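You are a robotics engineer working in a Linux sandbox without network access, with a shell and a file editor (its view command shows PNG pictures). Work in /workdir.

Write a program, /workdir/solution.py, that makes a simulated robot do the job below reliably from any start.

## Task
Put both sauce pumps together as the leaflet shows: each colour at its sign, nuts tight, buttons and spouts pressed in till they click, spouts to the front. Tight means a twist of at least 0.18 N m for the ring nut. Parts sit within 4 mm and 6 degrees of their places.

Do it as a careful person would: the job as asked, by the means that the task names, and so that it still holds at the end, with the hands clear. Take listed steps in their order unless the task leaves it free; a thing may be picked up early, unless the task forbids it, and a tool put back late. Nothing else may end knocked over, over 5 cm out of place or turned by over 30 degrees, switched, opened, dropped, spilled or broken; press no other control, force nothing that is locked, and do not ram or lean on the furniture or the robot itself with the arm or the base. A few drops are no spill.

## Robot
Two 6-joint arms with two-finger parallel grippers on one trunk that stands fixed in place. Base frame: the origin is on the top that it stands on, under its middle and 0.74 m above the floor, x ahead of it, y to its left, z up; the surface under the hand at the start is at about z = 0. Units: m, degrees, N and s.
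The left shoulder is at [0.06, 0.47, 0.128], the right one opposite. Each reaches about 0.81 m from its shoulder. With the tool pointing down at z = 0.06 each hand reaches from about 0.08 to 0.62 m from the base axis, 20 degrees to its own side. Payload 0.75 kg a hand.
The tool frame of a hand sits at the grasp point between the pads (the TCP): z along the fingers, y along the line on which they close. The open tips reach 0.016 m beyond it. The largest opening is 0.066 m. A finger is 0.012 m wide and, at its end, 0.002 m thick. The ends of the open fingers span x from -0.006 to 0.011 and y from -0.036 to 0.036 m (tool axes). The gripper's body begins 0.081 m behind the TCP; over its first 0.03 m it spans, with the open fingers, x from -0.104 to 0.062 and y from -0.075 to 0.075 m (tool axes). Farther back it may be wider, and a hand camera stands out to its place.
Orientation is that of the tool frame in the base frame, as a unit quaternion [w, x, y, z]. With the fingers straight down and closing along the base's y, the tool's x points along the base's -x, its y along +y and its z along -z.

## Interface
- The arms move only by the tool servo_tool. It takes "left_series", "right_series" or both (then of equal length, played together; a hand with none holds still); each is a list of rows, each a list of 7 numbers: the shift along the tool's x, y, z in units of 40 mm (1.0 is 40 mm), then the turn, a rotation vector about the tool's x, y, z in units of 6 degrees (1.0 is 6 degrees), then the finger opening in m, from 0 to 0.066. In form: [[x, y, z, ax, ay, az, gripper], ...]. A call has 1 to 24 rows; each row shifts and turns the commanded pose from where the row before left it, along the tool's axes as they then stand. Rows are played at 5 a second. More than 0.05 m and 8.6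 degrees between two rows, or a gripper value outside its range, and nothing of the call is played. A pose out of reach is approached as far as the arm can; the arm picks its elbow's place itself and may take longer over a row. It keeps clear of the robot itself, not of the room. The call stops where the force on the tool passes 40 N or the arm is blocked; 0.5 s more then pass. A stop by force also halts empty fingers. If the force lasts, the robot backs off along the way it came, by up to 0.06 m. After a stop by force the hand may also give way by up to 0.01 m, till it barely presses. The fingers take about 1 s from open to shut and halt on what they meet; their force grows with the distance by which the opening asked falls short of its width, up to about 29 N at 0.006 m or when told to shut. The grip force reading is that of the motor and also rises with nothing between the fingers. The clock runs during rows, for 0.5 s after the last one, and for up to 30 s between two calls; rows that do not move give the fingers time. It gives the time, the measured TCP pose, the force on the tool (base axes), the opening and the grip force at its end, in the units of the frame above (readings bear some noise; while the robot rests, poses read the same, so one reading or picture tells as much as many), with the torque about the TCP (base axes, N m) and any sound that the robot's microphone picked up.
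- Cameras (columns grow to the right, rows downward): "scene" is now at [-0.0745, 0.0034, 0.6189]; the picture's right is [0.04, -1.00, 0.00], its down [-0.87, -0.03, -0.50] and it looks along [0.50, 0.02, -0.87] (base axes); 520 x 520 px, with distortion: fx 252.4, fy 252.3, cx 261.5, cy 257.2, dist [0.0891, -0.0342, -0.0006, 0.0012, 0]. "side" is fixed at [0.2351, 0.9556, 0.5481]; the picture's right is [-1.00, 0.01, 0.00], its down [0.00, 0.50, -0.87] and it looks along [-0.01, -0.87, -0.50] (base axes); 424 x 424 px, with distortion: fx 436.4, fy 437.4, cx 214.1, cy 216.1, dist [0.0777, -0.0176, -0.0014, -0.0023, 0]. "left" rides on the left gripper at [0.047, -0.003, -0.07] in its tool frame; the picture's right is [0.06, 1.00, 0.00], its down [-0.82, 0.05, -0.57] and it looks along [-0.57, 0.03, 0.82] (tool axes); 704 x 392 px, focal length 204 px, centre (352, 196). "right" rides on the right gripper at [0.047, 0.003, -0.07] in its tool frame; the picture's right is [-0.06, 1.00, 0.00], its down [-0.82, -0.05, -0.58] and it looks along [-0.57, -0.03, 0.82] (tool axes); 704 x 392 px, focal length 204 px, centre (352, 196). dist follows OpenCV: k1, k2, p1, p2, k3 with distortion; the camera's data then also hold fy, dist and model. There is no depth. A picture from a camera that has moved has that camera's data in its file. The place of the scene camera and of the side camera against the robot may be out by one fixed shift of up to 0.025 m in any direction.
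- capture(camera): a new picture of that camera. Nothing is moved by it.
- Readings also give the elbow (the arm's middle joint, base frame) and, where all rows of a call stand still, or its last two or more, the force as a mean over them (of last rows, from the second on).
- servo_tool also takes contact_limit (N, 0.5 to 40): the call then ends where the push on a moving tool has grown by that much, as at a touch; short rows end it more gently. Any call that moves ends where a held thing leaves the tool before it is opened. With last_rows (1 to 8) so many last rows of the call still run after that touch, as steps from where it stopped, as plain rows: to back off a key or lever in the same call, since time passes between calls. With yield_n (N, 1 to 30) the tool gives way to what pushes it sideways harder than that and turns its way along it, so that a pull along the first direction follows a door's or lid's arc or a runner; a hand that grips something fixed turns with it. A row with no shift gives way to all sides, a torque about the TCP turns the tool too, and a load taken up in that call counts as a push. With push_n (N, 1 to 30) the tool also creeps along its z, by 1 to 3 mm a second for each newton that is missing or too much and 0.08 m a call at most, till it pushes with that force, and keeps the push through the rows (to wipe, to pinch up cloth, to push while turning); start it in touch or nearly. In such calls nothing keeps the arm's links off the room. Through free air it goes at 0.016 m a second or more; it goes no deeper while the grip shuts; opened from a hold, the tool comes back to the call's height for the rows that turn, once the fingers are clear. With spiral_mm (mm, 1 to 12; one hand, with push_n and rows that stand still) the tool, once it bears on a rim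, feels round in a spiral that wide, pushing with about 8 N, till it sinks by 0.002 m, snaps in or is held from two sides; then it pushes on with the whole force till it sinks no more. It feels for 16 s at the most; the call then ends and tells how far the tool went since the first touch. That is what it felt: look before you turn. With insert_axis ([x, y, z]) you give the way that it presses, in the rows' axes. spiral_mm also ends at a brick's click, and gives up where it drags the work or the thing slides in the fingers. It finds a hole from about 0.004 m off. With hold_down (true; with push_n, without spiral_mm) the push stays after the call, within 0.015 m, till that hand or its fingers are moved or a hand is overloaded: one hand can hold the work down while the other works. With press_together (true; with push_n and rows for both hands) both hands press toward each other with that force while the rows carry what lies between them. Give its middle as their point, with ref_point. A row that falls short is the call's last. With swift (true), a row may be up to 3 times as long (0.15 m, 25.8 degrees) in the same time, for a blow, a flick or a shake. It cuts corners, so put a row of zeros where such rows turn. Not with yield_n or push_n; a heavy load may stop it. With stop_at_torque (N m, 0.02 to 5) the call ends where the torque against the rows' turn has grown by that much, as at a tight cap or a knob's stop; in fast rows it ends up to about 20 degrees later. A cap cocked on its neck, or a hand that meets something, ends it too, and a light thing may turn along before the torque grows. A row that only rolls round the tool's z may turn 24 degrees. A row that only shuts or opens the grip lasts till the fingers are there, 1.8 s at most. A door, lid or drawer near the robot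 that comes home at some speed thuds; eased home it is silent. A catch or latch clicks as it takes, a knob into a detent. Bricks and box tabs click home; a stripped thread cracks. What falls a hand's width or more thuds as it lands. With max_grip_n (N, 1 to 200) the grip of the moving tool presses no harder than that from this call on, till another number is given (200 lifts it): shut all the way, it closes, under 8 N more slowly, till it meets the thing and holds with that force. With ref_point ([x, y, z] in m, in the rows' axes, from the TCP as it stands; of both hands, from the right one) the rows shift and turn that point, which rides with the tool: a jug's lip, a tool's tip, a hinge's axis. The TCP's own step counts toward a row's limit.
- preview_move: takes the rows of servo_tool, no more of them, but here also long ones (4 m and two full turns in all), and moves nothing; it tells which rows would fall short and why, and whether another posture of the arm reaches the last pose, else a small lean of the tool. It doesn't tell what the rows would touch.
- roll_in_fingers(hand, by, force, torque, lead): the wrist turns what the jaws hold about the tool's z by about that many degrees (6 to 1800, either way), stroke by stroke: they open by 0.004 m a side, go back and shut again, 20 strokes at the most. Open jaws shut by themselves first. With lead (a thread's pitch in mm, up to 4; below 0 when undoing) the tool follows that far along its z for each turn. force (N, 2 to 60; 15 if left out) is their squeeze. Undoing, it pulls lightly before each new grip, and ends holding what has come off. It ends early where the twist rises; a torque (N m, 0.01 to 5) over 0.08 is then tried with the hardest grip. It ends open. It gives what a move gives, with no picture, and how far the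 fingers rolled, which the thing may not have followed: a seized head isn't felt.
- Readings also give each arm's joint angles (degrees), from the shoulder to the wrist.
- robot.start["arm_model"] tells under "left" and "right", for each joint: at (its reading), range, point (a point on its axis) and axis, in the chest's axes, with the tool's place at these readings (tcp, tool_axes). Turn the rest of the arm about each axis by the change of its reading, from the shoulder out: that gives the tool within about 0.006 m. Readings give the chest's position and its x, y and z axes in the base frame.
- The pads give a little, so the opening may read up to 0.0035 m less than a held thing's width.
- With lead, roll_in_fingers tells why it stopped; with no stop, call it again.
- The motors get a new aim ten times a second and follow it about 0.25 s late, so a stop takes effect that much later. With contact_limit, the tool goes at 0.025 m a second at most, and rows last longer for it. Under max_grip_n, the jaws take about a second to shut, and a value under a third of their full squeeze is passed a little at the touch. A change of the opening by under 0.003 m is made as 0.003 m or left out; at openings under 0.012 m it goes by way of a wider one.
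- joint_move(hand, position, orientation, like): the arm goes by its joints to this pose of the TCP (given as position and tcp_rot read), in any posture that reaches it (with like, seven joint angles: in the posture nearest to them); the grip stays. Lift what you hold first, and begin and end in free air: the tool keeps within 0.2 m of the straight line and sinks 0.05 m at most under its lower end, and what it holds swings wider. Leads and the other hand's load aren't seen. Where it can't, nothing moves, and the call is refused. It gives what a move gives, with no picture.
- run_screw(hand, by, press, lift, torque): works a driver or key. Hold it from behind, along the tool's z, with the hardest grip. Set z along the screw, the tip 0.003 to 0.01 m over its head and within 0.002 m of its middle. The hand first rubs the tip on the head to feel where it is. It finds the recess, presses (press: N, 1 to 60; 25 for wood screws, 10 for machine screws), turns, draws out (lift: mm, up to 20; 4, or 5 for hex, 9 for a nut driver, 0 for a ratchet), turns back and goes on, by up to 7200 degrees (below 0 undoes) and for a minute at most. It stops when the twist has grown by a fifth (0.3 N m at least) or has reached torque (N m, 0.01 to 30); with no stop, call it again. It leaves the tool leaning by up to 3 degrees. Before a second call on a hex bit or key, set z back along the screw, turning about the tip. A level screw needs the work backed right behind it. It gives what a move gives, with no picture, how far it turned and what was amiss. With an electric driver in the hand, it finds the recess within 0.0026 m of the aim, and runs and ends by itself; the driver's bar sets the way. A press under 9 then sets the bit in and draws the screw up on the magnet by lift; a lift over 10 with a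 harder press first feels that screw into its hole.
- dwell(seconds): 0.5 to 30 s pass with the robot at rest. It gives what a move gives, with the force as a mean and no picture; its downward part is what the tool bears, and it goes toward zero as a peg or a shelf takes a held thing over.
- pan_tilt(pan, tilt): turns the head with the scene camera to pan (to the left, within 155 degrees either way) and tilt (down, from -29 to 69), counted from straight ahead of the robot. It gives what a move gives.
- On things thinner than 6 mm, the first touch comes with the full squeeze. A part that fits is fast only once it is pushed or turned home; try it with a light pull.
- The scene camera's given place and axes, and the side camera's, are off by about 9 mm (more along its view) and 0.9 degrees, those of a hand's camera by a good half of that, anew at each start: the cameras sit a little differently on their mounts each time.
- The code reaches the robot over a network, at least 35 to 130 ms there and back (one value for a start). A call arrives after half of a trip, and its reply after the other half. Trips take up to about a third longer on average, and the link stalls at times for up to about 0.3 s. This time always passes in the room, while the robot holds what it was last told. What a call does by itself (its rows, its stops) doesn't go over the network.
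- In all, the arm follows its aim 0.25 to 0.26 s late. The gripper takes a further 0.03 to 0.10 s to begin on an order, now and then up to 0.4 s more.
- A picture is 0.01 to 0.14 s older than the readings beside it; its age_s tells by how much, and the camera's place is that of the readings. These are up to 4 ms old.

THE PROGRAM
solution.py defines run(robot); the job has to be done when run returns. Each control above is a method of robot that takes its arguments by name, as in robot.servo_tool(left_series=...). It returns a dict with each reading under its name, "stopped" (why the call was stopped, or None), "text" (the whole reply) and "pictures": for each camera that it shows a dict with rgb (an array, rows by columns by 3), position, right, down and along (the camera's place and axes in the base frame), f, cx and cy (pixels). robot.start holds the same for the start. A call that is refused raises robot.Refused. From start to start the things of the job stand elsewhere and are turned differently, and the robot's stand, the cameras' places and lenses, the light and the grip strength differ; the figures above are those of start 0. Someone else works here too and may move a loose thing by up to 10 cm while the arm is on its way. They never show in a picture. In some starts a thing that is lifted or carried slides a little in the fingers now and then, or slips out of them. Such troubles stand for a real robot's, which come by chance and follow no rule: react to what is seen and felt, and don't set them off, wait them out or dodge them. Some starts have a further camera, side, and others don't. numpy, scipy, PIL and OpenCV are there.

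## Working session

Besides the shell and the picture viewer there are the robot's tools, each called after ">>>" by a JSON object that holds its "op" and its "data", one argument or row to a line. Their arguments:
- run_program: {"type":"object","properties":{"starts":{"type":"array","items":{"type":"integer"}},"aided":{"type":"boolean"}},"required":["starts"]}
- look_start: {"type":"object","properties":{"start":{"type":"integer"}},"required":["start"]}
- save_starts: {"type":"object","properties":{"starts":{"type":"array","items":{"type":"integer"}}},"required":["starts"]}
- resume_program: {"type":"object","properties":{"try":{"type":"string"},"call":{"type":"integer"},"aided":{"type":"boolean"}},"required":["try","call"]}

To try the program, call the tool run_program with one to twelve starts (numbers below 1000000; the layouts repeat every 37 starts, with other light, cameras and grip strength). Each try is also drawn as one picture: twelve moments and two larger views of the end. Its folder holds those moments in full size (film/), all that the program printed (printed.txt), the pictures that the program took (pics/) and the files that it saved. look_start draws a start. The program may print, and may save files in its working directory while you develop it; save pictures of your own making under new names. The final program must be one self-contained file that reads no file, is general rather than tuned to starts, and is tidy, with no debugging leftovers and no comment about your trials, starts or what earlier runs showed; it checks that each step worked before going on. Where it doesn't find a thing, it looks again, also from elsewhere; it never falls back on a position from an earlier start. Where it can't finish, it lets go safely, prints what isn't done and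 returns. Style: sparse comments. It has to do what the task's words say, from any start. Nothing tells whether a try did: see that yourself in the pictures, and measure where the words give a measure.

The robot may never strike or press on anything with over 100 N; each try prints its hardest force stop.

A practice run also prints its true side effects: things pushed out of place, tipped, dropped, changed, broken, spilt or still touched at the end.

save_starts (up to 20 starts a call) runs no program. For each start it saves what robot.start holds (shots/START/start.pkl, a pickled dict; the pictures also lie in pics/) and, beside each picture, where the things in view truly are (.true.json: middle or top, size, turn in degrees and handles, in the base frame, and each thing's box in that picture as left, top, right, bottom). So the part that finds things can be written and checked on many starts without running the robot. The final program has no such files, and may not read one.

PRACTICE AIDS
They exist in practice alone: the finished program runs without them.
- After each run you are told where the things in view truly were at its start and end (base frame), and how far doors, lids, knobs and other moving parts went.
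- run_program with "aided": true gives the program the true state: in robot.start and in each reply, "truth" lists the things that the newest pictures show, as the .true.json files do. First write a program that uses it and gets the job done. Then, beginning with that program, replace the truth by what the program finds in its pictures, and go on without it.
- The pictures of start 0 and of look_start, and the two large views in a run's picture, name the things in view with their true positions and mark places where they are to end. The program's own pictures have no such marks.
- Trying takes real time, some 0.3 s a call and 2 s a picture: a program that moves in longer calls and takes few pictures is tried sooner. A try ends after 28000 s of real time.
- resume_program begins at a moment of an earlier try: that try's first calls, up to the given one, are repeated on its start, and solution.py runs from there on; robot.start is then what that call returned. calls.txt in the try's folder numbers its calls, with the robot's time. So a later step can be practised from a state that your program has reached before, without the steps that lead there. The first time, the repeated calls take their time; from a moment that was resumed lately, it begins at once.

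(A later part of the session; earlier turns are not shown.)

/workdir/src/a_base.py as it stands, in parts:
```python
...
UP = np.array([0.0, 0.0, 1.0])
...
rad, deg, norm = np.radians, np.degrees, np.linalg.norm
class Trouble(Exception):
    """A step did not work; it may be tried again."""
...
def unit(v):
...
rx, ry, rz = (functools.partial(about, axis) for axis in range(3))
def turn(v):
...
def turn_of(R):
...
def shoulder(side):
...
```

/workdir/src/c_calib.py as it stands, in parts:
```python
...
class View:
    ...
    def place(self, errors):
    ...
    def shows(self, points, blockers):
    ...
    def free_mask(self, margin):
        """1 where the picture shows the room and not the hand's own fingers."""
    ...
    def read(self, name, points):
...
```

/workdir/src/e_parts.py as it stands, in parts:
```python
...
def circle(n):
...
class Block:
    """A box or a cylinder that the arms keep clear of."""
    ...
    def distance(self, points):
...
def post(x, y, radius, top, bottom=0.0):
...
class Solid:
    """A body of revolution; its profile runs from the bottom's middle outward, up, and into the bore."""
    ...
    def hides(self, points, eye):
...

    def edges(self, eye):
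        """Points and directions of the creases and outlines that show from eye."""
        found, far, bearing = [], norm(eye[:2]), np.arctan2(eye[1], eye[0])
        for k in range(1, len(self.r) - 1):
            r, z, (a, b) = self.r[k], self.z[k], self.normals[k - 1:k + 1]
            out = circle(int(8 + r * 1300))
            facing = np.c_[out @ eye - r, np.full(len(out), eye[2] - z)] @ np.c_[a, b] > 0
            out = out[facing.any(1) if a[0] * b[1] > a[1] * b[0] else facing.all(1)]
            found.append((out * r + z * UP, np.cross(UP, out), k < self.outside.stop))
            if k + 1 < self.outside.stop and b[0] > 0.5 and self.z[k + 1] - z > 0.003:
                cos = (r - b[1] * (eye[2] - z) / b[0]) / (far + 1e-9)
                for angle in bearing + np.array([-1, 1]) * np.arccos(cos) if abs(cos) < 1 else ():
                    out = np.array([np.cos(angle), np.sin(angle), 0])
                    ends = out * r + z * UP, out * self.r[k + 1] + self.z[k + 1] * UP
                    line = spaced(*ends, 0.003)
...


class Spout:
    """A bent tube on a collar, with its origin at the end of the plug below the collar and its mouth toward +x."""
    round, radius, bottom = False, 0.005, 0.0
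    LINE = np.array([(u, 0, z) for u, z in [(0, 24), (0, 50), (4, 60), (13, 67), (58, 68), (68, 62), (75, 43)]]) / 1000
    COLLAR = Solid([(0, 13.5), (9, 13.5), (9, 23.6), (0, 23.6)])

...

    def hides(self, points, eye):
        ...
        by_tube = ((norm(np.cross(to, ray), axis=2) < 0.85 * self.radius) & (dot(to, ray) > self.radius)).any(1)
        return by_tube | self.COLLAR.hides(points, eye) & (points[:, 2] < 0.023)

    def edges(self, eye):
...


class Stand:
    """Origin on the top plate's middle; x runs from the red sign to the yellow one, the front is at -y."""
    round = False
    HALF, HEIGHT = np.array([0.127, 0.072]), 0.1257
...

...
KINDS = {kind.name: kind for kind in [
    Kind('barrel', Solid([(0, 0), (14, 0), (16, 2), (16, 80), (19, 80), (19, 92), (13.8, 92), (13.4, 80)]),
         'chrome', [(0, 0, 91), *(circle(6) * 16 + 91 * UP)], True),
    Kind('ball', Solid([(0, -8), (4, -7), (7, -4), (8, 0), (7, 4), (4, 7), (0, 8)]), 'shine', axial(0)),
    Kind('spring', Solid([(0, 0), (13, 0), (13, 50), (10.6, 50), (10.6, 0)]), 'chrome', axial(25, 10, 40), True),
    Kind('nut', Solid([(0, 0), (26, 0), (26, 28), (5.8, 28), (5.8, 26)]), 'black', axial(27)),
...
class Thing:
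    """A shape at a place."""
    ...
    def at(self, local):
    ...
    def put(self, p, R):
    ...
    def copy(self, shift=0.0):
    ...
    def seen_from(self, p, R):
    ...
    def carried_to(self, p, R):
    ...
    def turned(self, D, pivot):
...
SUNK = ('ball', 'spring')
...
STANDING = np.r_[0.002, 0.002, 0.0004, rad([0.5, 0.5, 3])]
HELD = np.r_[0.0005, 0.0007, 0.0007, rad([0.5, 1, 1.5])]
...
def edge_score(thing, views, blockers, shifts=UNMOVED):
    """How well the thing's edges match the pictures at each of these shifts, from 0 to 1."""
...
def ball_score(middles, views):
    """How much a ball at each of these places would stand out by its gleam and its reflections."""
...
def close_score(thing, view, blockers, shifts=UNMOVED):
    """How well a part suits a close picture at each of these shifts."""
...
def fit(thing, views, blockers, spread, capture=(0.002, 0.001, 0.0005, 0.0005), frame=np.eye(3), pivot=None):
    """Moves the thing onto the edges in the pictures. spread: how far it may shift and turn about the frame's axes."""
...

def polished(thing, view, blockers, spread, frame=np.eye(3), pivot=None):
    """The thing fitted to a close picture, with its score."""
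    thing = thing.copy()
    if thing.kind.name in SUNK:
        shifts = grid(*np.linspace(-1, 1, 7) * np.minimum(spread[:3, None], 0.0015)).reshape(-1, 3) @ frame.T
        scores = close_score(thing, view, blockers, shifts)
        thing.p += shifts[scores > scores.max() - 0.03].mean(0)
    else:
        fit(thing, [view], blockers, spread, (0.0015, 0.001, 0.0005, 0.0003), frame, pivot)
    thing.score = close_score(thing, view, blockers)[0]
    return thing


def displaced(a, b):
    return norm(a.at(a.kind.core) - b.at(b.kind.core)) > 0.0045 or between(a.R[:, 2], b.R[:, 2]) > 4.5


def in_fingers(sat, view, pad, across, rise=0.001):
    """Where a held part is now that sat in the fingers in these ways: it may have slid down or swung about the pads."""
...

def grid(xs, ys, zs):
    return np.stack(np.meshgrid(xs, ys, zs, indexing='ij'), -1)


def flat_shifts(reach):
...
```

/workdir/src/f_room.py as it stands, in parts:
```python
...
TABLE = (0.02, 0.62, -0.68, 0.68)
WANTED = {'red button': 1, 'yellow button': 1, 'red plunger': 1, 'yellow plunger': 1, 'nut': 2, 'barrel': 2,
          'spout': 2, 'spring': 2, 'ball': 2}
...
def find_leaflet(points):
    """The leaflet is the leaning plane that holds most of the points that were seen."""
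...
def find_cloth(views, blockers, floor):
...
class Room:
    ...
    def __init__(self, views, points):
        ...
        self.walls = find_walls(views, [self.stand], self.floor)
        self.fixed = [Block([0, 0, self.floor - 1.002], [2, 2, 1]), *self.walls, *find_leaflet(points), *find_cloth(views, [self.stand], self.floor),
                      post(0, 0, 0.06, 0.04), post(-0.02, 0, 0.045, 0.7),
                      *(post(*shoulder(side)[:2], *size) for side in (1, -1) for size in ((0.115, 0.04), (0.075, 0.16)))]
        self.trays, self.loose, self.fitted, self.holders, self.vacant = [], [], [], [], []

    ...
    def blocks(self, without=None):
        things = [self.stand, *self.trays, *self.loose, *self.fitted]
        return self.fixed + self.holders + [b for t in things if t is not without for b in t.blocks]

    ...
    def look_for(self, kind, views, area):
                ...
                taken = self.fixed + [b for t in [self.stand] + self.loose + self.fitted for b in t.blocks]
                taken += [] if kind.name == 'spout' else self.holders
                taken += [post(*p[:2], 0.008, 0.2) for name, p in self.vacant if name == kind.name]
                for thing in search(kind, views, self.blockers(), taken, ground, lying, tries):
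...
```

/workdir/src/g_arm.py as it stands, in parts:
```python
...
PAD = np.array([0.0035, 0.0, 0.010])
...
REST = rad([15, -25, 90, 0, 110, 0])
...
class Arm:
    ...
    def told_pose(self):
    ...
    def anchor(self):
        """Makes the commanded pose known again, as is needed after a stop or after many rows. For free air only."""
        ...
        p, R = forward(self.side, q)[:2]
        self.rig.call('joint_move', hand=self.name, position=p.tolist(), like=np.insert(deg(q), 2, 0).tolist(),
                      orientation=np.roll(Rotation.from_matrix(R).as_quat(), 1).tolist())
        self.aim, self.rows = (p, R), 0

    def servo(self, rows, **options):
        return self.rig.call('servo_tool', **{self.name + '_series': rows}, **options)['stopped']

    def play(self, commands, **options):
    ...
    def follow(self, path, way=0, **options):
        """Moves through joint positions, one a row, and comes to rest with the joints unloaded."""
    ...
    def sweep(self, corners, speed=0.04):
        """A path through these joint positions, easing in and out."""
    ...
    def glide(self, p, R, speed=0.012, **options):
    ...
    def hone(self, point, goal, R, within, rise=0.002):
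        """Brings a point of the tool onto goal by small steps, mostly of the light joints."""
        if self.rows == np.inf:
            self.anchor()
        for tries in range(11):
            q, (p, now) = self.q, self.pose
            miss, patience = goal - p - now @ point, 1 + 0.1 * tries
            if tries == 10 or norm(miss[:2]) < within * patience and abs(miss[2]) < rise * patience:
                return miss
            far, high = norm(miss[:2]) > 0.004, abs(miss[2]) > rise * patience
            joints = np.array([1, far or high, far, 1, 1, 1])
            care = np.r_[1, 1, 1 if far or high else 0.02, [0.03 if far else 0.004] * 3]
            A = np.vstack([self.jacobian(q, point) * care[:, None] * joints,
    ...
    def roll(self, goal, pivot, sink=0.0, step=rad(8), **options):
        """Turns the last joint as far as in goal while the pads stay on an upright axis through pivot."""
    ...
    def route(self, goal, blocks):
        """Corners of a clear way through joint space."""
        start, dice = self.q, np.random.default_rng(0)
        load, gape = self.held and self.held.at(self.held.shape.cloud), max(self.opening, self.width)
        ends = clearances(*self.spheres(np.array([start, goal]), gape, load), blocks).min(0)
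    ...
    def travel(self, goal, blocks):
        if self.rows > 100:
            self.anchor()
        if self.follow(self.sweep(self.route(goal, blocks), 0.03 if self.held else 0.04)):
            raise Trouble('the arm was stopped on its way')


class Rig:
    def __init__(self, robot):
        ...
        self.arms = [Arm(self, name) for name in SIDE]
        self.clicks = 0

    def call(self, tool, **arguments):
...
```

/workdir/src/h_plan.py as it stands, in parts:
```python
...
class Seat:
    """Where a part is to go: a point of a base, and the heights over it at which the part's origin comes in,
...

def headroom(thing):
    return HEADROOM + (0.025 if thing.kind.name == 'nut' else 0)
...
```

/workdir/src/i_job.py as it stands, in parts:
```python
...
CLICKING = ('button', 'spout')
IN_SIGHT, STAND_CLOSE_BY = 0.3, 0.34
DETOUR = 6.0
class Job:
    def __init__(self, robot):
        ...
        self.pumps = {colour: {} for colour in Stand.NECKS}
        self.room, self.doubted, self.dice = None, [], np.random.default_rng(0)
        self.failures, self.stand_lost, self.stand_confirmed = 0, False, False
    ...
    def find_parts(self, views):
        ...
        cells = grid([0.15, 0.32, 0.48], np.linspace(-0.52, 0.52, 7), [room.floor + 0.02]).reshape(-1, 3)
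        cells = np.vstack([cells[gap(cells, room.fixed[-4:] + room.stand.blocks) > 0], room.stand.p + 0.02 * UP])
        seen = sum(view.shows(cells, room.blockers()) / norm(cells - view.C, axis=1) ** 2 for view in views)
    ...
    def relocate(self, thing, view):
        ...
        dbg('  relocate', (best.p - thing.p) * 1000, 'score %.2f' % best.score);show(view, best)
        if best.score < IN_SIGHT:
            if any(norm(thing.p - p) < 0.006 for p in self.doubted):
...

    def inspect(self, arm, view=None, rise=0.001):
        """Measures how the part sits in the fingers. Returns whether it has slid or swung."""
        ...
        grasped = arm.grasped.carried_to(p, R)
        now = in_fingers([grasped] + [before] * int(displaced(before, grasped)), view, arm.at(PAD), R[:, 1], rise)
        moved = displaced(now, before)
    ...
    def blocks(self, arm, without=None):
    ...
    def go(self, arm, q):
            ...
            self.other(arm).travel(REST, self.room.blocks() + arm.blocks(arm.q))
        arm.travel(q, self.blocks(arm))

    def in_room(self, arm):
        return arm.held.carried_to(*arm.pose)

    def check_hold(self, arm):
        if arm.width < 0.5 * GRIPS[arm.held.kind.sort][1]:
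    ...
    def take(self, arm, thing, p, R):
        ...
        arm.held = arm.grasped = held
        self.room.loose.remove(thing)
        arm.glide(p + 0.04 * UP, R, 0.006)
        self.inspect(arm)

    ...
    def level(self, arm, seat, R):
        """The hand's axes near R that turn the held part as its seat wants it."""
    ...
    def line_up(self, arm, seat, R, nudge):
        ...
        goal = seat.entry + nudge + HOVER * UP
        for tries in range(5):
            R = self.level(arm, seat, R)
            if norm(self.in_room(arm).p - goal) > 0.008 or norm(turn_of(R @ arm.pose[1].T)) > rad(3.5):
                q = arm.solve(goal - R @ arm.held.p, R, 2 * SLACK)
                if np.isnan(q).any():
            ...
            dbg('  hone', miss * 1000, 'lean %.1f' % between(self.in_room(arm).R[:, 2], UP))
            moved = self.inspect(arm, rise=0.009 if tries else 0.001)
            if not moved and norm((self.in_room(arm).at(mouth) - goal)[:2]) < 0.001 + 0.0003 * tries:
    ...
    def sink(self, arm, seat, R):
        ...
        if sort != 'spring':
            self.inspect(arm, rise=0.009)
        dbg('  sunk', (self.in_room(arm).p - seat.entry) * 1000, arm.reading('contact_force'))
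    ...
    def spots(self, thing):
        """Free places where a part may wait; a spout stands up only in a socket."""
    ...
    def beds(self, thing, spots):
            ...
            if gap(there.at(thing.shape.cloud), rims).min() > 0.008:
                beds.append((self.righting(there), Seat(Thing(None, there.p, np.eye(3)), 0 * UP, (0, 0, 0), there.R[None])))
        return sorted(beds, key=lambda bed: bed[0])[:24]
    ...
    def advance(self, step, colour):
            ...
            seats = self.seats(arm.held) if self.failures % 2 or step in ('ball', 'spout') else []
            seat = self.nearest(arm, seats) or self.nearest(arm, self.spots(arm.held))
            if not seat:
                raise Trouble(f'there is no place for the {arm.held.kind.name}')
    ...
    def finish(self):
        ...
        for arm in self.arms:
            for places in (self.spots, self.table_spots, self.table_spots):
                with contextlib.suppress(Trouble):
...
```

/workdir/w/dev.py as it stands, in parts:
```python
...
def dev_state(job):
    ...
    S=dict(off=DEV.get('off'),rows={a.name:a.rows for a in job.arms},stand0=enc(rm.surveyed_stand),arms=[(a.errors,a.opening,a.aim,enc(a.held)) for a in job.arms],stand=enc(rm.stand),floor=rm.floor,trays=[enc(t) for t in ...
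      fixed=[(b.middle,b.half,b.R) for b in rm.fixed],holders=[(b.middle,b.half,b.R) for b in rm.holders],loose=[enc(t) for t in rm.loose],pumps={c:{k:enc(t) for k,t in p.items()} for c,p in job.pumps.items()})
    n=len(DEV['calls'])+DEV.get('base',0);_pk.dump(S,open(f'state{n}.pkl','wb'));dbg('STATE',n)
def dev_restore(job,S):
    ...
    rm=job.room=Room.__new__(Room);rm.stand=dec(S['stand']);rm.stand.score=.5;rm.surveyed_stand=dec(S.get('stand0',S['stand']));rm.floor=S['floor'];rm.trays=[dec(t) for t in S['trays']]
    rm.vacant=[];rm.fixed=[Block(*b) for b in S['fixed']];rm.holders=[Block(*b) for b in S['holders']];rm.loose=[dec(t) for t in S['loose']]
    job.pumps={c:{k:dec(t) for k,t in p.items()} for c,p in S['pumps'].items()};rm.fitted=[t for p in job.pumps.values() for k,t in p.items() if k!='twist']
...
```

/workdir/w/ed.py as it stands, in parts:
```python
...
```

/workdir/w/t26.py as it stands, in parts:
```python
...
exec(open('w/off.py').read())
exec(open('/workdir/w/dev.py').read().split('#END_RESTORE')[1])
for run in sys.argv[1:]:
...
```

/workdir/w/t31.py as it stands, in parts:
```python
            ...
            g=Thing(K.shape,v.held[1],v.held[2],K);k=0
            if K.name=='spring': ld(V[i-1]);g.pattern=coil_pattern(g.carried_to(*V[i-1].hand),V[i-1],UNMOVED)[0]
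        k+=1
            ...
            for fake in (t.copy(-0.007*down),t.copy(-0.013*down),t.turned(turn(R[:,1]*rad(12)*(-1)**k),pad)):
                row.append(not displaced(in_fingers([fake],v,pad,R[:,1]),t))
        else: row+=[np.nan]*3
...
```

View /workdir/w/a.png

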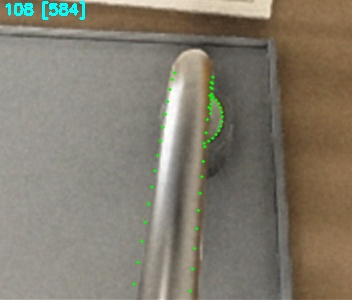

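```bash
cd /workdir && grep -h "stand moved" runs/030_start31/dbg.txt | cut -c1-70 | awk 'NR%3==0' | head -20; python3 - <<'X'
exec(open('w/off.py').read())
for r in ['030_start31','030_start8','030_start5','030_start9','030_start14']:
    job=restore(r);print(r)
    for a in job.arms: print(deg(a.errors[:6]),a.errors[6:9]*1000,deg(a.errors[9:12]),a.errors[12:]*1000)
X
```

```text
[114]   stand moved [-0.03 -0.04 -0.07] 0.0 score 0.60 n 195
[146]   stand moved [ 0.97 -1.54  0.45] -0.1 score 0.50 n 172
[173]   stand moved [-0.13  0.08 -0.  ] 0.1 score 0.50 n 167
[207]   stand moved [ 0.12 -0.26 -0.07] -0.0 score 0.52 n 109
[360]   stand moved [ 0.1  -0.09  0.03] 0.1 score 0.57 n 187
[392]   stand moved [ 2.98 -3.09  0.15] -0.0 score 0.45 n 110
[420]   stand moved [-0.02  0.1  -0.01] 0.1 score 0.53 n 116
[532]   stand moved [0.4  0.04 0.16] 0.2 score 0.53 n 180
[570]   stand moved [0.02 0.25 0.2 ] 0.1 score 0.52 n 153
[604]   stand moved [ 4.9  -4.55  0.31] -0.0 score 0.48 n 156
[635]   stand moved [-0.06  0.14  0.03] 0.0 score 0.50 n 111
030_start31
[-0.22  0.2   0.09 -0.82  1.77  3.42] [ 1.54 -3.24  1.11] [-0.43 -0.02 -0.03] [-0.06 -1.43  0.99]
[-0.32 -0.2   0.05  1.14  1.23  0.89] [-1.48  6.79 -0.36] [-0.07 -0.12 -0.19] [ 0.06  1.43 -0.99]
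030_start8
[-0.59  0.03 -0.15  1.33  0.68 -1.36] [ 3.78 -1.32 -4.69] [-0.35 -0.15 -0.05] [ 0.57 -0.04  0.53]
[ 0.44 -0.2   0.2  -1.1  -0.87  2.48] [-7.2  -1.45  8.06] [-0.03 -0.63 -0.37] [-0.57  0.04 -0.53]
030_start5
[-0.24  0.26  0.1   1.39 -0.51 -4.84] [ 1.12  0.14 -1.17] [-0.45 -0.3  -0.11] [-0.05  0.29  0.67]
[-0.33  0.28 -0.07  0.17  0.98  3.54] [ 3.42 -1.88 -2.31] [-0.26 -0.35 -0.13] [ 0.05 -0.29 -0.67]
030_start9
[0.1  0.1  0.24 0.87 0.43 0.03] [ 4.56 -1.36  2.53] [0.01 0.03 0.05] [0.13 0.42 1.11]
[ 0.34  0.27 -0.46 -1.94  3.41 -1.58] [ 2.35 -1.65 -5.52] [0.33 0.23 0.16] [-0.13 -0.42 -1.11]
030_start14
[-0.61 -0.09  0.32  0.81  0.54 -2.73] [ 0.39 -0.78  3.94] [ 0.4  -0.62 -0.36] [-0.02  0.91  0.01]
[-0.64  0.08  0.2   3.23 -1.34  0.23] [-5.69  4.92  5.23] [0.43 0.23 0.09] [ 0.02 -0.91 -0.01]
```

```bash
cd /workdir && cp -r src w/src_ctx9a && cat > /tmp/e.py <<'X'
exec(open('w/ed.py').read())
cut('e_parts.py','''    def edges(self, eye):
        aside = np.cross(self.along''','''

class Stand:''','''    def edges(self, eye):
        """The tube's outline is that of a row of balls: two sides of each, or a cap where it is seen end on."""
        rays = unit(eye - self.spine)
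        aside = np.cross(self.along, rays)
        out = circle(14)[:, None, :2] @ np.stack([np.cross(unit(aside), rays), unit(aside)], 1)[:, None]
        ball, k = np.nonzero((norm(aside, axis=1) < 0.5)[:, None] | (np.arange(14) % 7 == 3))
        out = out[ball, k, 0]
        points = self.spine[ball] + self.radius * out
        clear = norm(np.cross(self.spine - points[:, None], unit(eye - points)[:, None]), axis=2).min(1) > 0.96 * self.radius
        rim, around = self.COLLAR.edges(eye)
        points, along = np.vstack([points[clear], rim]), np.vstack([np.cross(out, rays[ball])[clear], around])
        shown = ~self.hides(points, eye)
        return points[shown], along[shown]
''')
sub('e_parts.py','''        return by_tube | self.COLLAR.hides(points, eye) & (points[:, 2] < 0.023)''','''        return by_tube | self.COLLAR.hides(points, eye)''')
cut('e_parts.py','''def polished(''','''

def displaced''','''def polished(thing, view, blockers, spread, frame=np.eye(3), pivot=None):
    """The thing fitted to a close picture, with its score."""
    guesses = [thing.put(thing.p, thing.R @ rz(a)) for a in rad([0] if thing.shape.round else [0, -3, 3, -6, 6])]
    for guess in guesses:
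        if thing.kind.name in SUNK:
            shifts = grid(*np.linspace(-1, 1, 7) * np.minimum(spread[:3, None], 0.0015)).reshape(-1, 3) @ frame.T
            scores = close_score(guess, view, blockers, shifts)
            guess.p = guess.p + shifts[scores > scores.max() - 0.03].mean(0)
        else:
            fit(guess, [view], blockers, spread, (0.0015, 0.001, 0.0005, 0.0003), frame, pivot)
        guess.score = close_score(guess, view, blockers)[0]
    return max(guesses, key=lambda guess: guess.score - 0.4 * norm(turn_of(guess.R @ thing.R.T)))
''')
X
python3 /tmp/e.py; export OMP_NUM_THREADS=1; python3 w/t31.py '028_start[3467],028_start10,029*' spout > /tmp/a.txt & python3 w/t31.py '030*' spout > /tmp/b.txt; wait; cat /tmp/a.txt /tmp/b.txt;  python3 w/t32.py '028_start[36],030_start[38]*' spout 3
```

```text
028_start6 538 spout [ 3.9  0.1 -1.5] [-0.  6. -0.] 0.28 w 9.5
028_start7 525 spout [ 4.1 -0.  -1.1] [0. 6. 1.] 0.29 w 9.7
029_start25 522 spout [-4.1 -0.2 -0.3] [-0. -6.  0.] 0.32 w 9.6
029_start25 528 spout [-4.1  0.2  1.6] [ 0. -6. -0.] 0.34 w 9.6
029_start25 622 spout [ 3.   0.  -0.6] [-0.  6.  0.] 0.42 w 9.6
029_start25 625 spout [ 2.7  0.1 -0.6] [-0.  6.  0.] 0.43 w 9.6
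029_start25 628 spout [ 2.8 -0.3 -0.7] [-0.  6.  0.] 0.38 w 9.6
029_start25 631 spout [ 2.5  0.1 -1.6] [0. 5. 1.] 0.41 w 9.6
spout 60 score [0.25 0.39] false 8.0 found [0.43 0.43 0.4 ]
030_start8 670 spout [ 1.4 -0.1 -2.5] [-0.  5. -0.] 0.44 w 9.6
spout 52 score [0.24 0.36] false 1.0 found [0.58 0.65 0.5 ]
```

View /workdir/w/a.png

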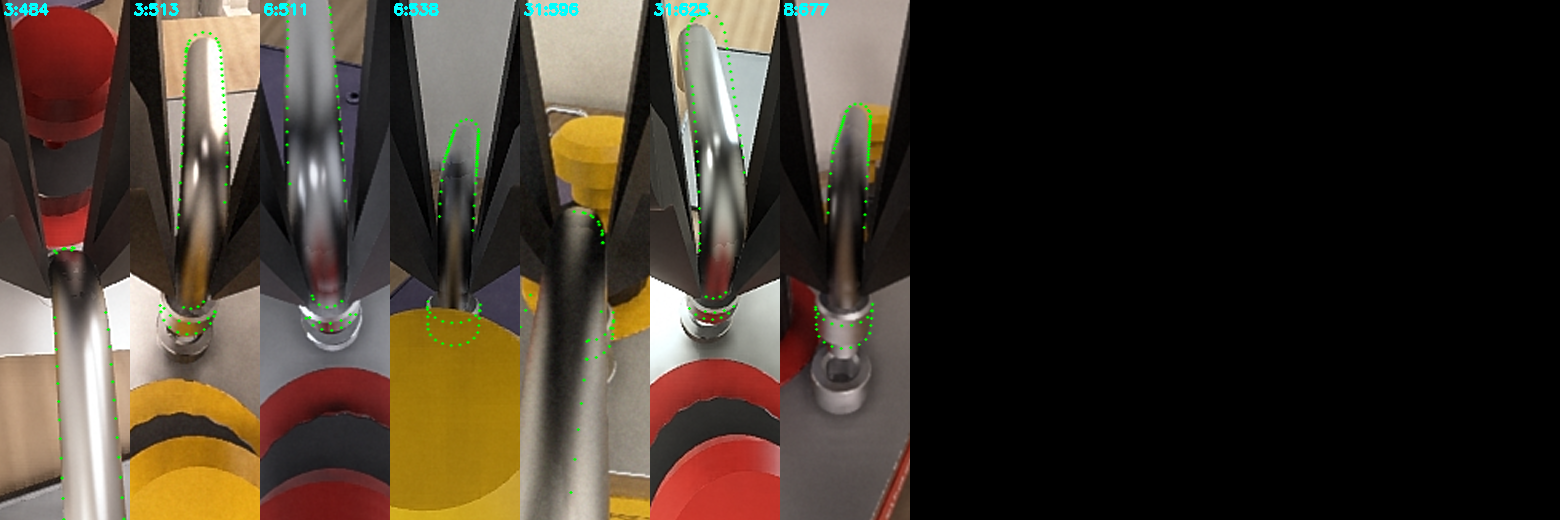

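```bash
cd /workdir && python3 - <<'X'
s=open('w/t31.py').read()
s=s.replace("""            if K.name=='spring': ld""","""            if K.name=='spout':
                w=V[i-1];ld(w);g=polished(g.carried_to(*w.hand),w,[],STANDING,pivot=w.hand[0]+w.hand[1]@PAD).seen_from(*w.hand);w.__dict__.pop('maps',None)
            if K.name=='spring': ld""")
s=s.replace("row.append(not displaced(in_fingers([fake],v,pad,R[:,1]),t))","row.append(norm(in_fingers([fake],v,pad,R[:,1]).p-t.p)<0.004)")
open('w/t31.py','w').write(s)
X
cat > /tmp/v_old.py <<'X'
src=open('/workdir/w/src_ctx9a/e_parts.py').read();exec(src[src.index('class Spout'):src.index('class Stand')]);KINDS['spout'].shape=Spout()
X
export OMP_NUM_THREADS=1; G='028_start[3467],028_start10,029*,030*'; python3 w/t31.py $G spout > /tmp/a.txt & python3 w/t31.py $G spout /tmp/v_old.py > /tmp/b.txt; wait; cat /tmp/a.txt /tmp/b.txt
```

```text
028_start6 536 spout [ 2.7  0.  -1.8] [-0.  5. -0.] 0.48 w 9.5
028_start6 538 spout [ 3.9  0.2 -1.6] [-0.  6.  0.] 0.27 w 9.5
028_start7 525 spout [ 3.1 -0.  -0.1] [0. 6. 1.] 0.29 w 9.7
029_start25 625 spout [ 2.6  0.2 -1.9] [-0.  7.  1.] 0.43 w 9.6
029_start25 628 spout [ 3.7 -0.5 -1.9] [0. 6. 1.] 0.34 w 9.6
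029_start25 631 spout [ 2.   0.1 -2. ] [0. 6. 1.] 0.39 w 9.6
030_start31 625 spout [ 3.1  0.1 -0.9] [ 0.  5. -1.] 0.44 w 9.6
030_start8 670 spout [ 1.3 -0.1 -2.6] [-0.  6.  0.] 0.44 w 9.6
030_start8 674 spout [ 1.6 -0.4 -2.4] [0. 6. 0.] 0.44 w 9.6
spout 112 score [0.22 0.38] false 9.0 found [0.55 0.5  0.57]
030_start8 677 spout [-4.6 -0.   1.6] [-0. -6. -1.] 0.41 w 9.6
spout 112 score [0.23 0.38] false 1.0 found [0.55 0.59 0.34]
```

```bash
cd /workdir && cat > w/t33.py <<'X'
exec(open('w/off.py').read())
print([t for t in truth0(0) if t['name']=='spout'][0])
ims=[]
for run in ['028_start3','030_start5','030_start14','029_start2']:
    job=restore(run,74 if '14' not in run else 82);D,V=load(run,lazy=True);S=V[:34]
    for v in S: v.rgb=cv2.imread(v.file)[:,:,::-1].copy();v.place(job.arms[int(v.side<0)].errors)
    for t in job.room.loose:
        if t.kind.name!='spout': continue
        c=t.at([.04,0,.05]);W=[v for v in S if v.shows(t.at([[0,0,.03],[.075,0,.045]]),[job.room.stand]).all()]
        W.sort(key=lambda v:-abs(unit(v.C-c)@t.R[:,1])/norm(v.C-c));v=W[0];print(run,abs(unit(v.C-c)@t.R[:,1]),norm(v.C-c))
        im=vplane(v,t.p,t.R[:,0],-15,90,10,82,k=3.6,grid=False)
        for q in t.shape.spine: cv2.circle(im,(int((q[0]*1000+15)*3.6),int((82-q[2]*1000)*3.6)),1,(0,255,0),-1)
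        ims.append(im)
mont(ims,'w/a.png',4,1)
X
python3 w/t33.py
```

```text
{'name': 'spout', 'centre': [0.322, 0.24, 0.044], 'size': [0.018, 0.088, 0.073], 'yaw': -93.0, 'tilt': 2, 'foot_top_z': [0.006, 0.081], 'box': [147, 239, 190, 261]}
028_start3 0.5168096721329737 0.29104321855821585
028_start3 0.6174327542510855 0.3265697836776279
030_start5 0.5446132948816633 0.28978353881934404
030_start5 0.6718595551297188 0.27602759389498827
030_start14 0.6126085886374246 0.2934568012907988
030_start14 0.6007822836130509 0.261799246785223
029_start2 0.5378710932592021 0.28825744669479525
029_start2 0.6289038229747046 0.2697121834795119
```

View /workdir/w/a.png

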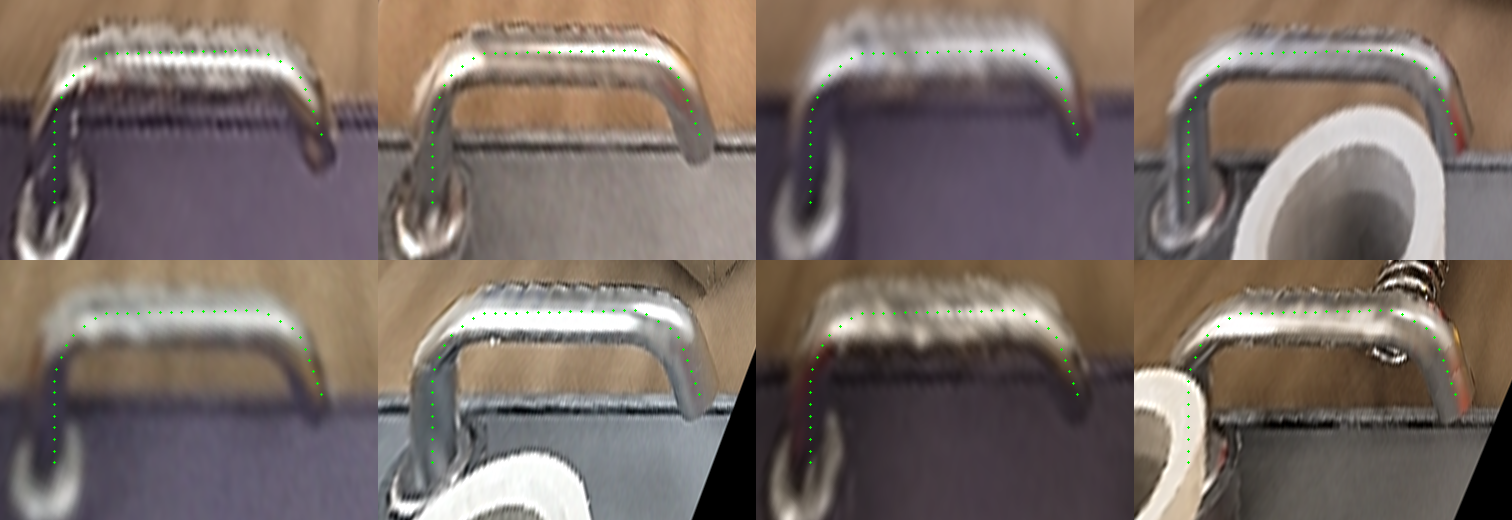

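```bash
cd /workdir && cat > w/t34.py <<'X'
exec(open('w/off.py').read())
items=[]
for run in sorted(sum((glob.glob('runs/'+g) for g in ['028_start[3467]','028_start10','029*','030*']),[])):
    D,V=load(run,lazy=True);k=0
    for i,v in enumerate(V):
        K=KINDS['spout']
        if getattr(v,'seated',None) and v.seated[0]=='spout': t=Thing(K.shape,*v.seated[1:3],K);sp=np.r_[.0005,.0005,.0003,rad([.2,.2,3])]
        elif getattr(v,'held',None) and v.held[0]=='spout':
            k+=1
            if k!=1: continue
            t=Thing(K.shape,*v.held[1:],K).carried_to(*v.hand);sp=np.r_[.001,.001,.001,rad([.5,.5,3])]
        else: k=0;continue
        v.rgb=cv2.imread(v.file)[:,:,::-1].copy();v.free=v.free_mask(2);m=v.maps;v.maps={a:m[a] for a in('edges','lines')};items.append((v,polished(t,v,[],sp),t,sp))
print(len(items))
def ev(x):
    Spout.LINE=np.array([(u,0,z) for u,z in [(0,24),(0,x[0]),(x[1],x[2]),(x[3],x[4]),(x[5],x[6]),(x[7],x[8]),(x[9],x[10])]])/1000
    Spout.COLLAR=Solid([(0,x[11]),(9,x[11]),(9,x[12]),(0,x[12])]);S=Spout();tot=0
    for v,t,t0,sp in items:
        t=t.copy();t.shape=S;fit(t,[v],[],sp/2,(0.0005,));tot+=edge_score(t,[v],[])[0]
    return tot/len(items)
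x=np.array([50,4,60,13,67,58,68,68,62,75,43,13.5,23.6]);b=ev(x);print(b)
for st in (1.5,1,0.5):
    for j in range(len(x)):
        if j==6: continue
        for s in (1,-1):
            moved=False
            while True:
                y=x.copy();y[j]+=s*st;e=ev(y)
                if e>b+0.001: x,b,moved=y,e,True
                else: break
            if moved: break
    print(x,b,flush=True)
X
export OMP_NUM_THREADS=1; time python3 w/t34.py
```

```text
54
0.4083692966723262
[51.5  2.5 60.  13.  67.  55.  68.  68.  62.  75.  43.  12.  23.6] 0.4192972141665835
[51.5  2.5 60.  13.  67.  55.  68.  68.  62.  75.  43.  12.  24.6] 0.42070973852726173
[51.5  3.  60.  13.  67.  55.  68.  68.  62.  75.  43.  12.  24.6] 0.4230041597456751
real	0m17.912s
user	0m17.665s
sys	0m0.236s
```

```bash
cd /workdir && cat > /tmp/e.py <<'X'
exec(open('w/ed.py').read())
sub('e_parts.py','[(0, 24), (0, 50), (4, 60), (13, 67), (58, 68), (68, 62), (75, 43)]','[(0, 24), (0, 51), (3, 60), (13, 67), (55, 68), (68, 62), (75, 43)]')
sub('e_parts.py','COLLAR = Solid([(0, 13.5), (9, 13.5), (9, 23.6), (0, 23.6)])','COLLAR = Solid([(0, 13), (9, 13), (9, 24), (0, 24)])')
cut('e_parts.py','def in_fingers(','''

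def grid(''','''def in_fingers(sat, view, pad, across, touched=False):
    """Where a held part is now that sat in the fingers in these ways: it may have slid down or swung about the pads,
    and if it has touched something, it may have been pushed up."""
    down = unit(across * across[2] - UP)
    frame = np.c_[np.cross(across, down), across, down]
    shifts = grid([-0.001, 0, 0.001], [0], np.arange(-0.009 if touched else -0.001, 0.024, 0.001)).reshape(-1, 3)
    guesses, per_metre, per_degree = [], *{'spring': (3, 0.012), 'spout': (SPM, 0.004)}.get(sat[0].kind.name, (2, 0.003))
    for angle in np.arange(-36, 37, 3):
        swung = sat[0].turned(turn(across * rad(angle)), pad)
        doubt = np.abs(shifts) @ [15, 0, per_metre] + per_degree * abs(angle) + (angle != 0) * (0.02 if touched else SWP)
        scores = close_score(swung, view, [], shifts @ frame.T) - doubt
        guesses.append((scores.max(), doubt[scores.argmax()], swung.copy(frame @ shifts[scores.argmax()])))
    stays = [polished(thing, view, [], HELD * [1, 1, 0.1, 1, 1, 1], frame, pad) for thing in sat]
    best = max(stays, key=lambda stay: stay.score)
    bar = best.score + 0.03
    for _, doubt, guess in sorted(guesses, key=lambda guess: -guess[0])[:3]:
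        guess = polished(guess, view, [], HELD, frame, pad)
        if guess.score - doubt > bar and all(displaced(guess, stay) for stay in stays):
            best, bar = guess, guess.score - doubt
    return best
''')
X
python3 /tmp/e.py; echo 'SPM,SWP=3,0.1' > /tmp/v1.py; echo 'SPM,SWP=5,0.15' > /tmp/v2.py
export OMP_NUM_THREADS=1; G='028_start[3467],028_start10,029*,030*'; python3 w/t31.py $G spout /tmp/v1.py > /tmp/a.txt & python3 w/t31.py $G spout /tmp/v2.py > /tmp/b.txt; wait; cat /tmp/a.txt /tmp/b.txt
```

```text
spout 112 score [0.27 0.4 ] false 0.0 found [0.98 0.98 0.29]
spout 112 score [0.27 0.4 ] false 0.0 found [0.96 0.93 0.05]
```

```bash
cd /workdir && sed -i 's/(SPM, 0.004)/(3, 0.004)/; s/else SWP)/else 0.1)/' src/e_parts.py; export OMP_NUM_THREADS=1; K=barrel,spring,plunger,nut,button; python3 w/t31.py '028_start[3467],028_start10,029*' $K > /tmp/a.txt & python3 w/t31.py '030*' $K > /tmp/b.txt; wait; cat /tmp/a.txt /tmp/b.txt; python3 w/shc.py 030_start5:120,177 030_start31:120 2>&1 | tail -1
```

```text
028_start6 480 button [-1.3  0.   5.1] [ 0. -3. -0.] 0.46 w 36.0
028_start6 482 button [-0.3  0.1  4.6] [ 0. -0. -0.] 0.44 w 36.0
028_start6 485 button [-0.3  0.1  4.7] [ 0. -0. -0.] 0.42 w 36.0
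barrel 56 score [0.37 0.46] false 0.0 found [1.   1.   0.79]
spring 45 score [0.41 0.74] false 0.0 found [nan nan nan]
plunger 59 score [0.31 0.38] false 0.0 found [0.9  0.93 0.5 ]
nut 56 score [0.37 0.45] false 0.0 found [1. 1. 1.]
button 59 score [0.26 0.41] false 3.0 found [0.93 0.93 0.93]
barrel 56 score [0.36 0.45] false 0.0 found [1.   1.   0.82]
spring 46 score [0.5  0.77] false 0.0 found [nan nan nan]
plunger 71 score [0.27 0.37] false 0.0 found [1.   0.95 0.53]
nut 56 score [0.26 0.43] false 0.0 found [1. 1. 1.]
button 56 score [0.3  0.39] false 0.0 found [1. 1. 1.]/workdir/w/t31.py:29: RuntimeWarning: Mean of empty slice
  for k,r in res.items(): r=np.array(r,float);print(k,len(r),'score',np.percentile(r[:,0],[5,50]),'false',r[:,1].sum(),'found',np.nanmean(r[:,2:],0))
/workdir/w/t31.py:29: RuntimeWarning: Mean of empty slice
  for k,r in res.items(): r=np.array(r,float);print(k,len(r),'score',np.percentile(r[:,0],[5,50]),'false',r[:,1].sum(),'found',np.nanmean(r[:,2:],0))
```

```bash
cd /workdir; grep -E "take|relocate" runs/030_start8/dbg.txt | sed -n 5,10p | cut -c1-120; echo; awk -F'[][]' '$2==207 || $2==283' runs/030_start31/dbg.txt | cut -c1-130; echo; grep -E "take|relocate|SEEK ball|TROUBLE|LOOKED" runs/030_start16/dbg.txt | grep -E "ball|TROUBLE|LOOKED|spout|yellow b|score 0.[012]" | cut -c1-120; python3 w/shc.py 030_start16:924,1075 030_start8:145
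```

```text
[124] take right ball tilt 30 [ 0.25 -0.02  0.01] 
[127]   relocate [ 0.96 -0.08 -0.01] score 0.47
[143] take right ball tilt 0 [ 0.21 -0.28  0.01] 
[145]   relocate [-0.11 -0.02  0.  ] score 0.28
[221] take right ball tilt 0 [ 0.21 -0.28  0.01] 
[223]   relocate [ 0.15  0.13 -0.  ] score 0.30

[207]   stand moved [ 0.12 -0.26 -0.07] -0.0 score 0.52 n 109
[207]   seated spring 3.90
[207]    T pump spring [ 295. -140.   96.] tilt 0 dyaw 51 stand [ 233. -140.   71.] -165.0
[207] STATE 207
[207] DETOUR? inf 8.4
[207] STEP plunger red 8.4 [inf, 2.2]
[207] take right red plunger tilt 4 [ 0.49 -0.52  0.01] lying
[207] TROUBLE no clear way
[283] LOOKED 34 {}
[283] DETOUR? inf 8.3
[283] STEP plunger red 8.3 [inf, 2.2]
[283] take right red plunger tilt 3 [ 0.49 -0.52  0.01] lying

[81] SEEK ball [0.05 0.6  0.01] 3 ['ball']
[91] SEEK ball [ 0.29 -0.18  0.01] 3 ['ball']
[100] SEEK ball [0.09 0.61 0.01] 3 ['ball']
[296] take right ball tilt 0 [ 0.46 -0.43  0.01] 
[313] TROUBLE a ball is not in sight
[397] SEEK ball [0.45 0.15 0.02] 3 ['ball']
[406] SEEK ball [ 0.41 -0.31  0.02] 3 ['ball']
[413] SEEK ball [ 0.41 -0.42  0.02] 3 ['ball']
[562] LOOKED 34 {'ball': 1}
[562] TROUBLE a ball is not in sight
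[634] LOOKED 33 {}
[634] take left ball tilt 37 [0.5  0.07 0.01] 
[922] take right yellow button tilt 8 [ 0.28 -0.3   0.01] 
[924]   relocate [-0.16 -0.   -0.  ] score 0.00
[924] TROUBLE the yellow button is not where it was
[999] LOOKED 33 {}
[999] take right yellow button tilt 9 [ 0.33 -0.38  0.01] 
[1043] take left spout tilt 15 [0.41 0.18 0.01] 
[1070] take right spout tilt 0 [ 0.4  -0.39  0.01] 
[1075]   relocate [-14.91  20.14   0.  ] score 0.13
[1075] TROUBLE the spout is not where it was
[1146] LOOKED 31 {}
[1146] take right spout tilt 1 [ 0.44 -0.3   0.01] 
```

View /workdir/w/a.png

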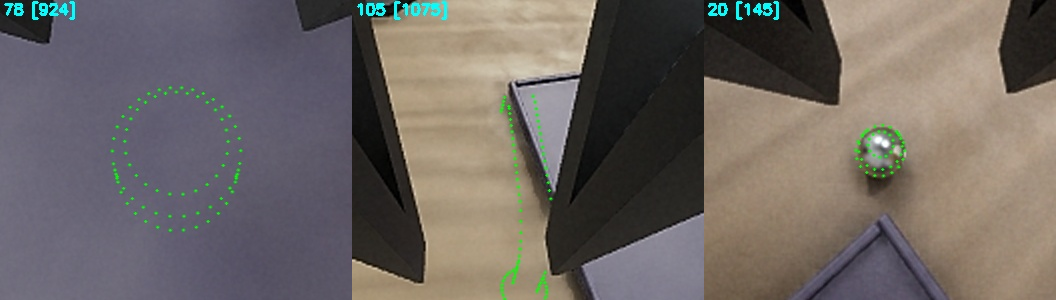

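```bash
cd /workdir && cat runs/0{28,29,30}_start*/dbg.txt | grep -A1 "take .* ball" | grep -o "score .*" | sort | head -6 | tr '\n' ' '; cat > /tmp/t.py <<'X'
exec(open('w/off.py').read())
job=restore('030_start16',249);D,V=load('030_start16',lazy=True);room=job.room;p=np.array([.5,.066,.008])+np.r_[room.stand.p[:2]-[.246,-.034],room.floor]
print(p,[(i,round(float(b.distance(p)),3)) for i,b in enumerate(room.fixed) if b.distance(p)<.03],len(room.fixed))
ims=[]
for k,v in enumerate(V):
    if v.call>640 or v.held: continue
    v.rgb=np.zeros((392,704,3),np.uint8);v.place(job.arms[int(v.side<0)].errors)
    if v.shows(p[None],[room.stand])[0] and norm(v.C-p)<.36:
        v.rgb=cv2.imread(v.file)[:,:,::-1].copy();im=crop(v,p,None,s=3,w=150,h=150);cv2.putText(im,'%d %.2f'%(v.call,2*ball_score(p+flat_shifts(.003),[v]).max()),(3,14),0,.5,(255,0,0),2);ims.append(im);v.__dict__.pop('maps')
    v.rgb=v.free=None
mont(ims[:30],'w/a.png',10,1)
X
python3 /tmp/t.py
```

```text
score 0.28 score 0.30 score 0.35 score 0.39 score 0.40 score 0.42 [0.5  0.07 0.01] [(0, 0.01), (7, 0.022), (12, 0.024), (13, 0.004), (20, 0.025)] 48
```

View /workdir/w/a.png

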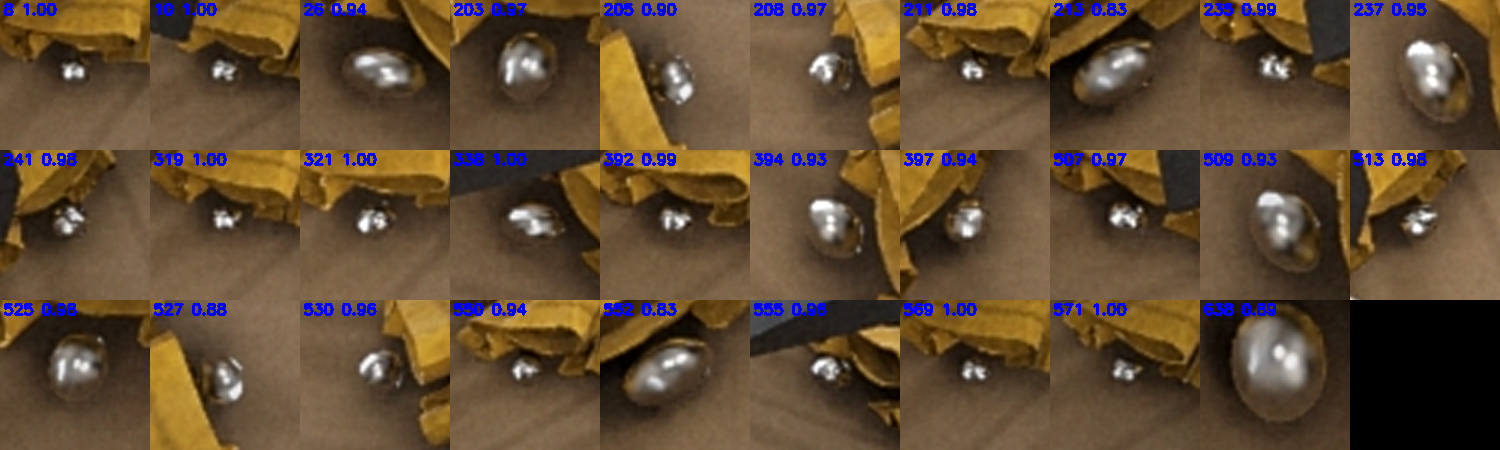

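```bash
cd /workdir && cat > /tmp/e.py <<'X'
exec(open('w/ed.py').read())
# cloth only masks yellow parts
sub('f_room.py','''        self.fixed = [Block([0, 0, self.floor - 1.002], [2, 2, 1]), *self.walls, *find_leaflet(points), *find_cloth(views, [self.stand], self.floor),
                      post(0, 0, 0.06, 0.04), post(-0.02, 0, 0.045, 0.7),
                      *(post(*shoulder(side)[:2], *size) for side in (1, -1) for size in ((0.115, 0.04), (0.075, 0.16)))]
''','''        self.cloth = find_cloth(views, [self.stand], self.floor)
        self.fixed = [Block([0, 0, self.floor - 1.002], [2, 2, 1]), *self.walls, *find_leaflet(points), *ROBOT]
''')
sub('f_room.py','''WANTED = {''','''ROBOT = [post(0, 0, 0.06, 0.04), post(-0.02, 0, 0.045, 0.7),
         *(post(*shoulder(side)[:2], *size) for side in (1, -1) for size in ((0.115, 0.04), (0.075, 0.16)))]
WANTED = {''')
sub('f_room.py','return self.fixed + self.holders + [b','return self.fixed + self.cloth + self.holders + [b')
sub('f_room.py','''                taken += [] if kind.name == 'spout' else self.holders
''','''                taken += self.cloth * (kind.finish == 'yellow') + self.holders * (kind.name != 'spout')
''')
sub('i_job.py','room.fixed[-4:] + room.stand.blocks','ROBOT + room.stand.blocks')
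# touched
sub('i_job.py','def inspect(self, arm, view=None, rise=0.001):','def inspect(self, arm, view=None, touched=False):')
sub('i_job.py','R[:, 1], rise)','R[:, 1], touched)')
sub('i_job.py','self.inspect(arm, rise=0.009 if tries else 0.001)','self.inspect(arm)')
sub('i_job.py','self.inspect(arm, rise=0.009)','self.inspect(arm, touched=True)',2)
sub('i_job.py','''        if best.score < IN_SIGHT:''','''        if best.score < IN_SIGHT.get(thing.kind.name, 0.3):''')
sub('i_job.py','IN_SIGHT, STAND_CLOSE_BY = 0.3, 0.34',"IN_SIGHT, STAND_CLOSE_BY = {'ball': 0.24, 'spout': 0.26}, 0.34")
# anchoring
sub('g_arm.py','''        if self.rows == np.inf:
            self.anchor()
        for tries in range(11):
''','''        for tries in range(11):
''')
sub('g_arm.py','''                return miss
            far, high''','''                return miss
            if self.rows > 20:
                self.anchor()
            far, high''')
sub('g_arm.py','''        if self.rows > 100:
            self.anchor()
        if self.follow(self.sweep(self.route(goal, blocks), 0.03 if self.held else 0.04)):
            raise Trouble('the arm was stopped on its way')
''','''        path = self.sweep(self.route(goal, blocks), 0.03 if self.held else 0.04)
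        if self.rows > 60:
            self.anchor()
        if self.follow(path):
            raise Trouble('the arm was stopped on its way')
''')
sub('g_arm.py','''        self.rig.call('joint_move', hand=self.name, position=p.tolist(), like=np.insert(deg(q), 2, 0).tolist(),
                      orientation=np.roll(Rotation.from_matrix(R).as_quat(), 1).tolist())
        self.aim, self.rows = (p, R), 0
''','''        try:
            self.rig.call('joint_move', hand=self.name, position=p.tolist(), like=np.insert(deg(q), 2, 0).tolist(),
                          orientation=np.roll(Rotation.from_matrix(R).as_quat(), 1).tolist())
            self.aim, self.rows = (p, R), 0
        except Trouble as e:
            self.aim = self.aim or self.told_pose();dbg('STOP anchor refused', e)
''')
sub('g_arm.py','''        start, dice = self.q, np.random.default_rng(0)
''','''        start, dice = self.q, self.rig.dice
''')
sub('g_arm.py','''        self.clicks = 0
''','''        self.clicks, self.dice = 0, np.random.default_rng(0)
''')
sub('i_job.py','self.room, self.doubted, self.dice = None, [], np.random.default_rng(0)','self.room, self.doubted = None, []')
sub('i_job.py','self.dice','self.rig.dice')
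sub('i_job.py','''        arm.travel(q, self.blocks(arm))
''','''        try:
            arm.travel(q, self.blocks(arm))
        except NoWay:
            arm.travel(REST, self.blocks(arm))
            arm.travel(q, self.blocks(arm))
''')
sub('i_job.py','''        for tries in range(5):
            R = self.level(arm, seat, R)
''','''        for tries in range(5):
            R = self.level(arm, seat, R)
            arm.anchor()
''')
# put back
sub('i_job.py','''        self.room.loose.remove(thing)
        arm.glide(p + 0.04''','''        self.room.loose.remove(thing)
        self.origin = spot_of(thing)
        arm.glide(p + 0.04''')
sub('i_job.py','self.room, self.doubted = None, []','self.room, self.origin, self.doubted = None, None, []')
sub('i_job.py','beds.append((self.righting(there), Seat(Thing(None, there.p, np.eye(3)), 0 * UP, (0, 0, 0), there.R[None])))','beds.append((self.righting(there), spot_of(there)))')
sub('i_job.py','''self.nearest(arm, self.spots(arm.held))
''','''self.nearest(arm, self.spots(arm.held)) or self.nearest(arm, [self.origin])
''')
sub('i_job.py','for places in (self.spots, self.table_spots, self.table_spots):','for places in (self.spots, lambda _: [self.origin], self.table_spots, self.table_spots):')
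sub('h_plan.py','''def headroom(''','''def spot_of(thing):
    return Seat(Thing(None, thing.p, np.eye(3)), 0 * UP, (0, 0, 0), thing.R[None])


def headroom(''')
s=open('w/dev.py').read()
s=s.replace("fixed=[(b.middle,b.half,b.R) for b in rm.fixed],","fixed=[(b.middle,b.half,b.R) for b in rm.fixed],cloth=[(b.middle,b.half,b.R) for b in rm.cloth],").replace("rm.vacant=[];","rm.vacant=[];rm.cloth=[Block(*b) for b in S.get('cloth',[])];")
open('w/dev.py','w').write(s)
X
python3 /tmp/e.py; cat w/t26.py
```

```text
# survey perception on recorded runs, with the present code
exec(open('w/off.py').read())
exec(open('/workdir/w/dev.py').read().split('#END_RESTORE')[1])
for run in sys.argv[1:]:
    D,V=loadcal(run);V=V[:34];t0=time.time();rm=Room(V,D['X']);d=rm.find_parts(V)
    T=truth0(D['start']);ts=[t for t in T if t['name']=='sauce stand'][0];off=rm.stand.p-np.r_[ts['centre'][:2],.1257];o=[]
    for t in rm.loose:
        C=[np.array(x['centre'])+off for x in T if x['name']==_NM.get(t.kind.name,t.kind.name)];e=min((_mid(t)-c for c in C),key=norm)
        o.append('%s%d'%(t.kind.sort[:3],t.score*100)+('(!%.0f,%.0f)'%(norm(e[:2])*1000,e[2]*1000) if norm(e[:2])>.009 or abs(e[2])>.004 else ''))
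    print(run,len(rm.trays),*o,{k:(rm.missing(KINDS[k]),d[k][:3]) for k in WANTED if rm.missing(KINDS[k])},'%.0fs'%(time.time()-t0),flush=True)
```

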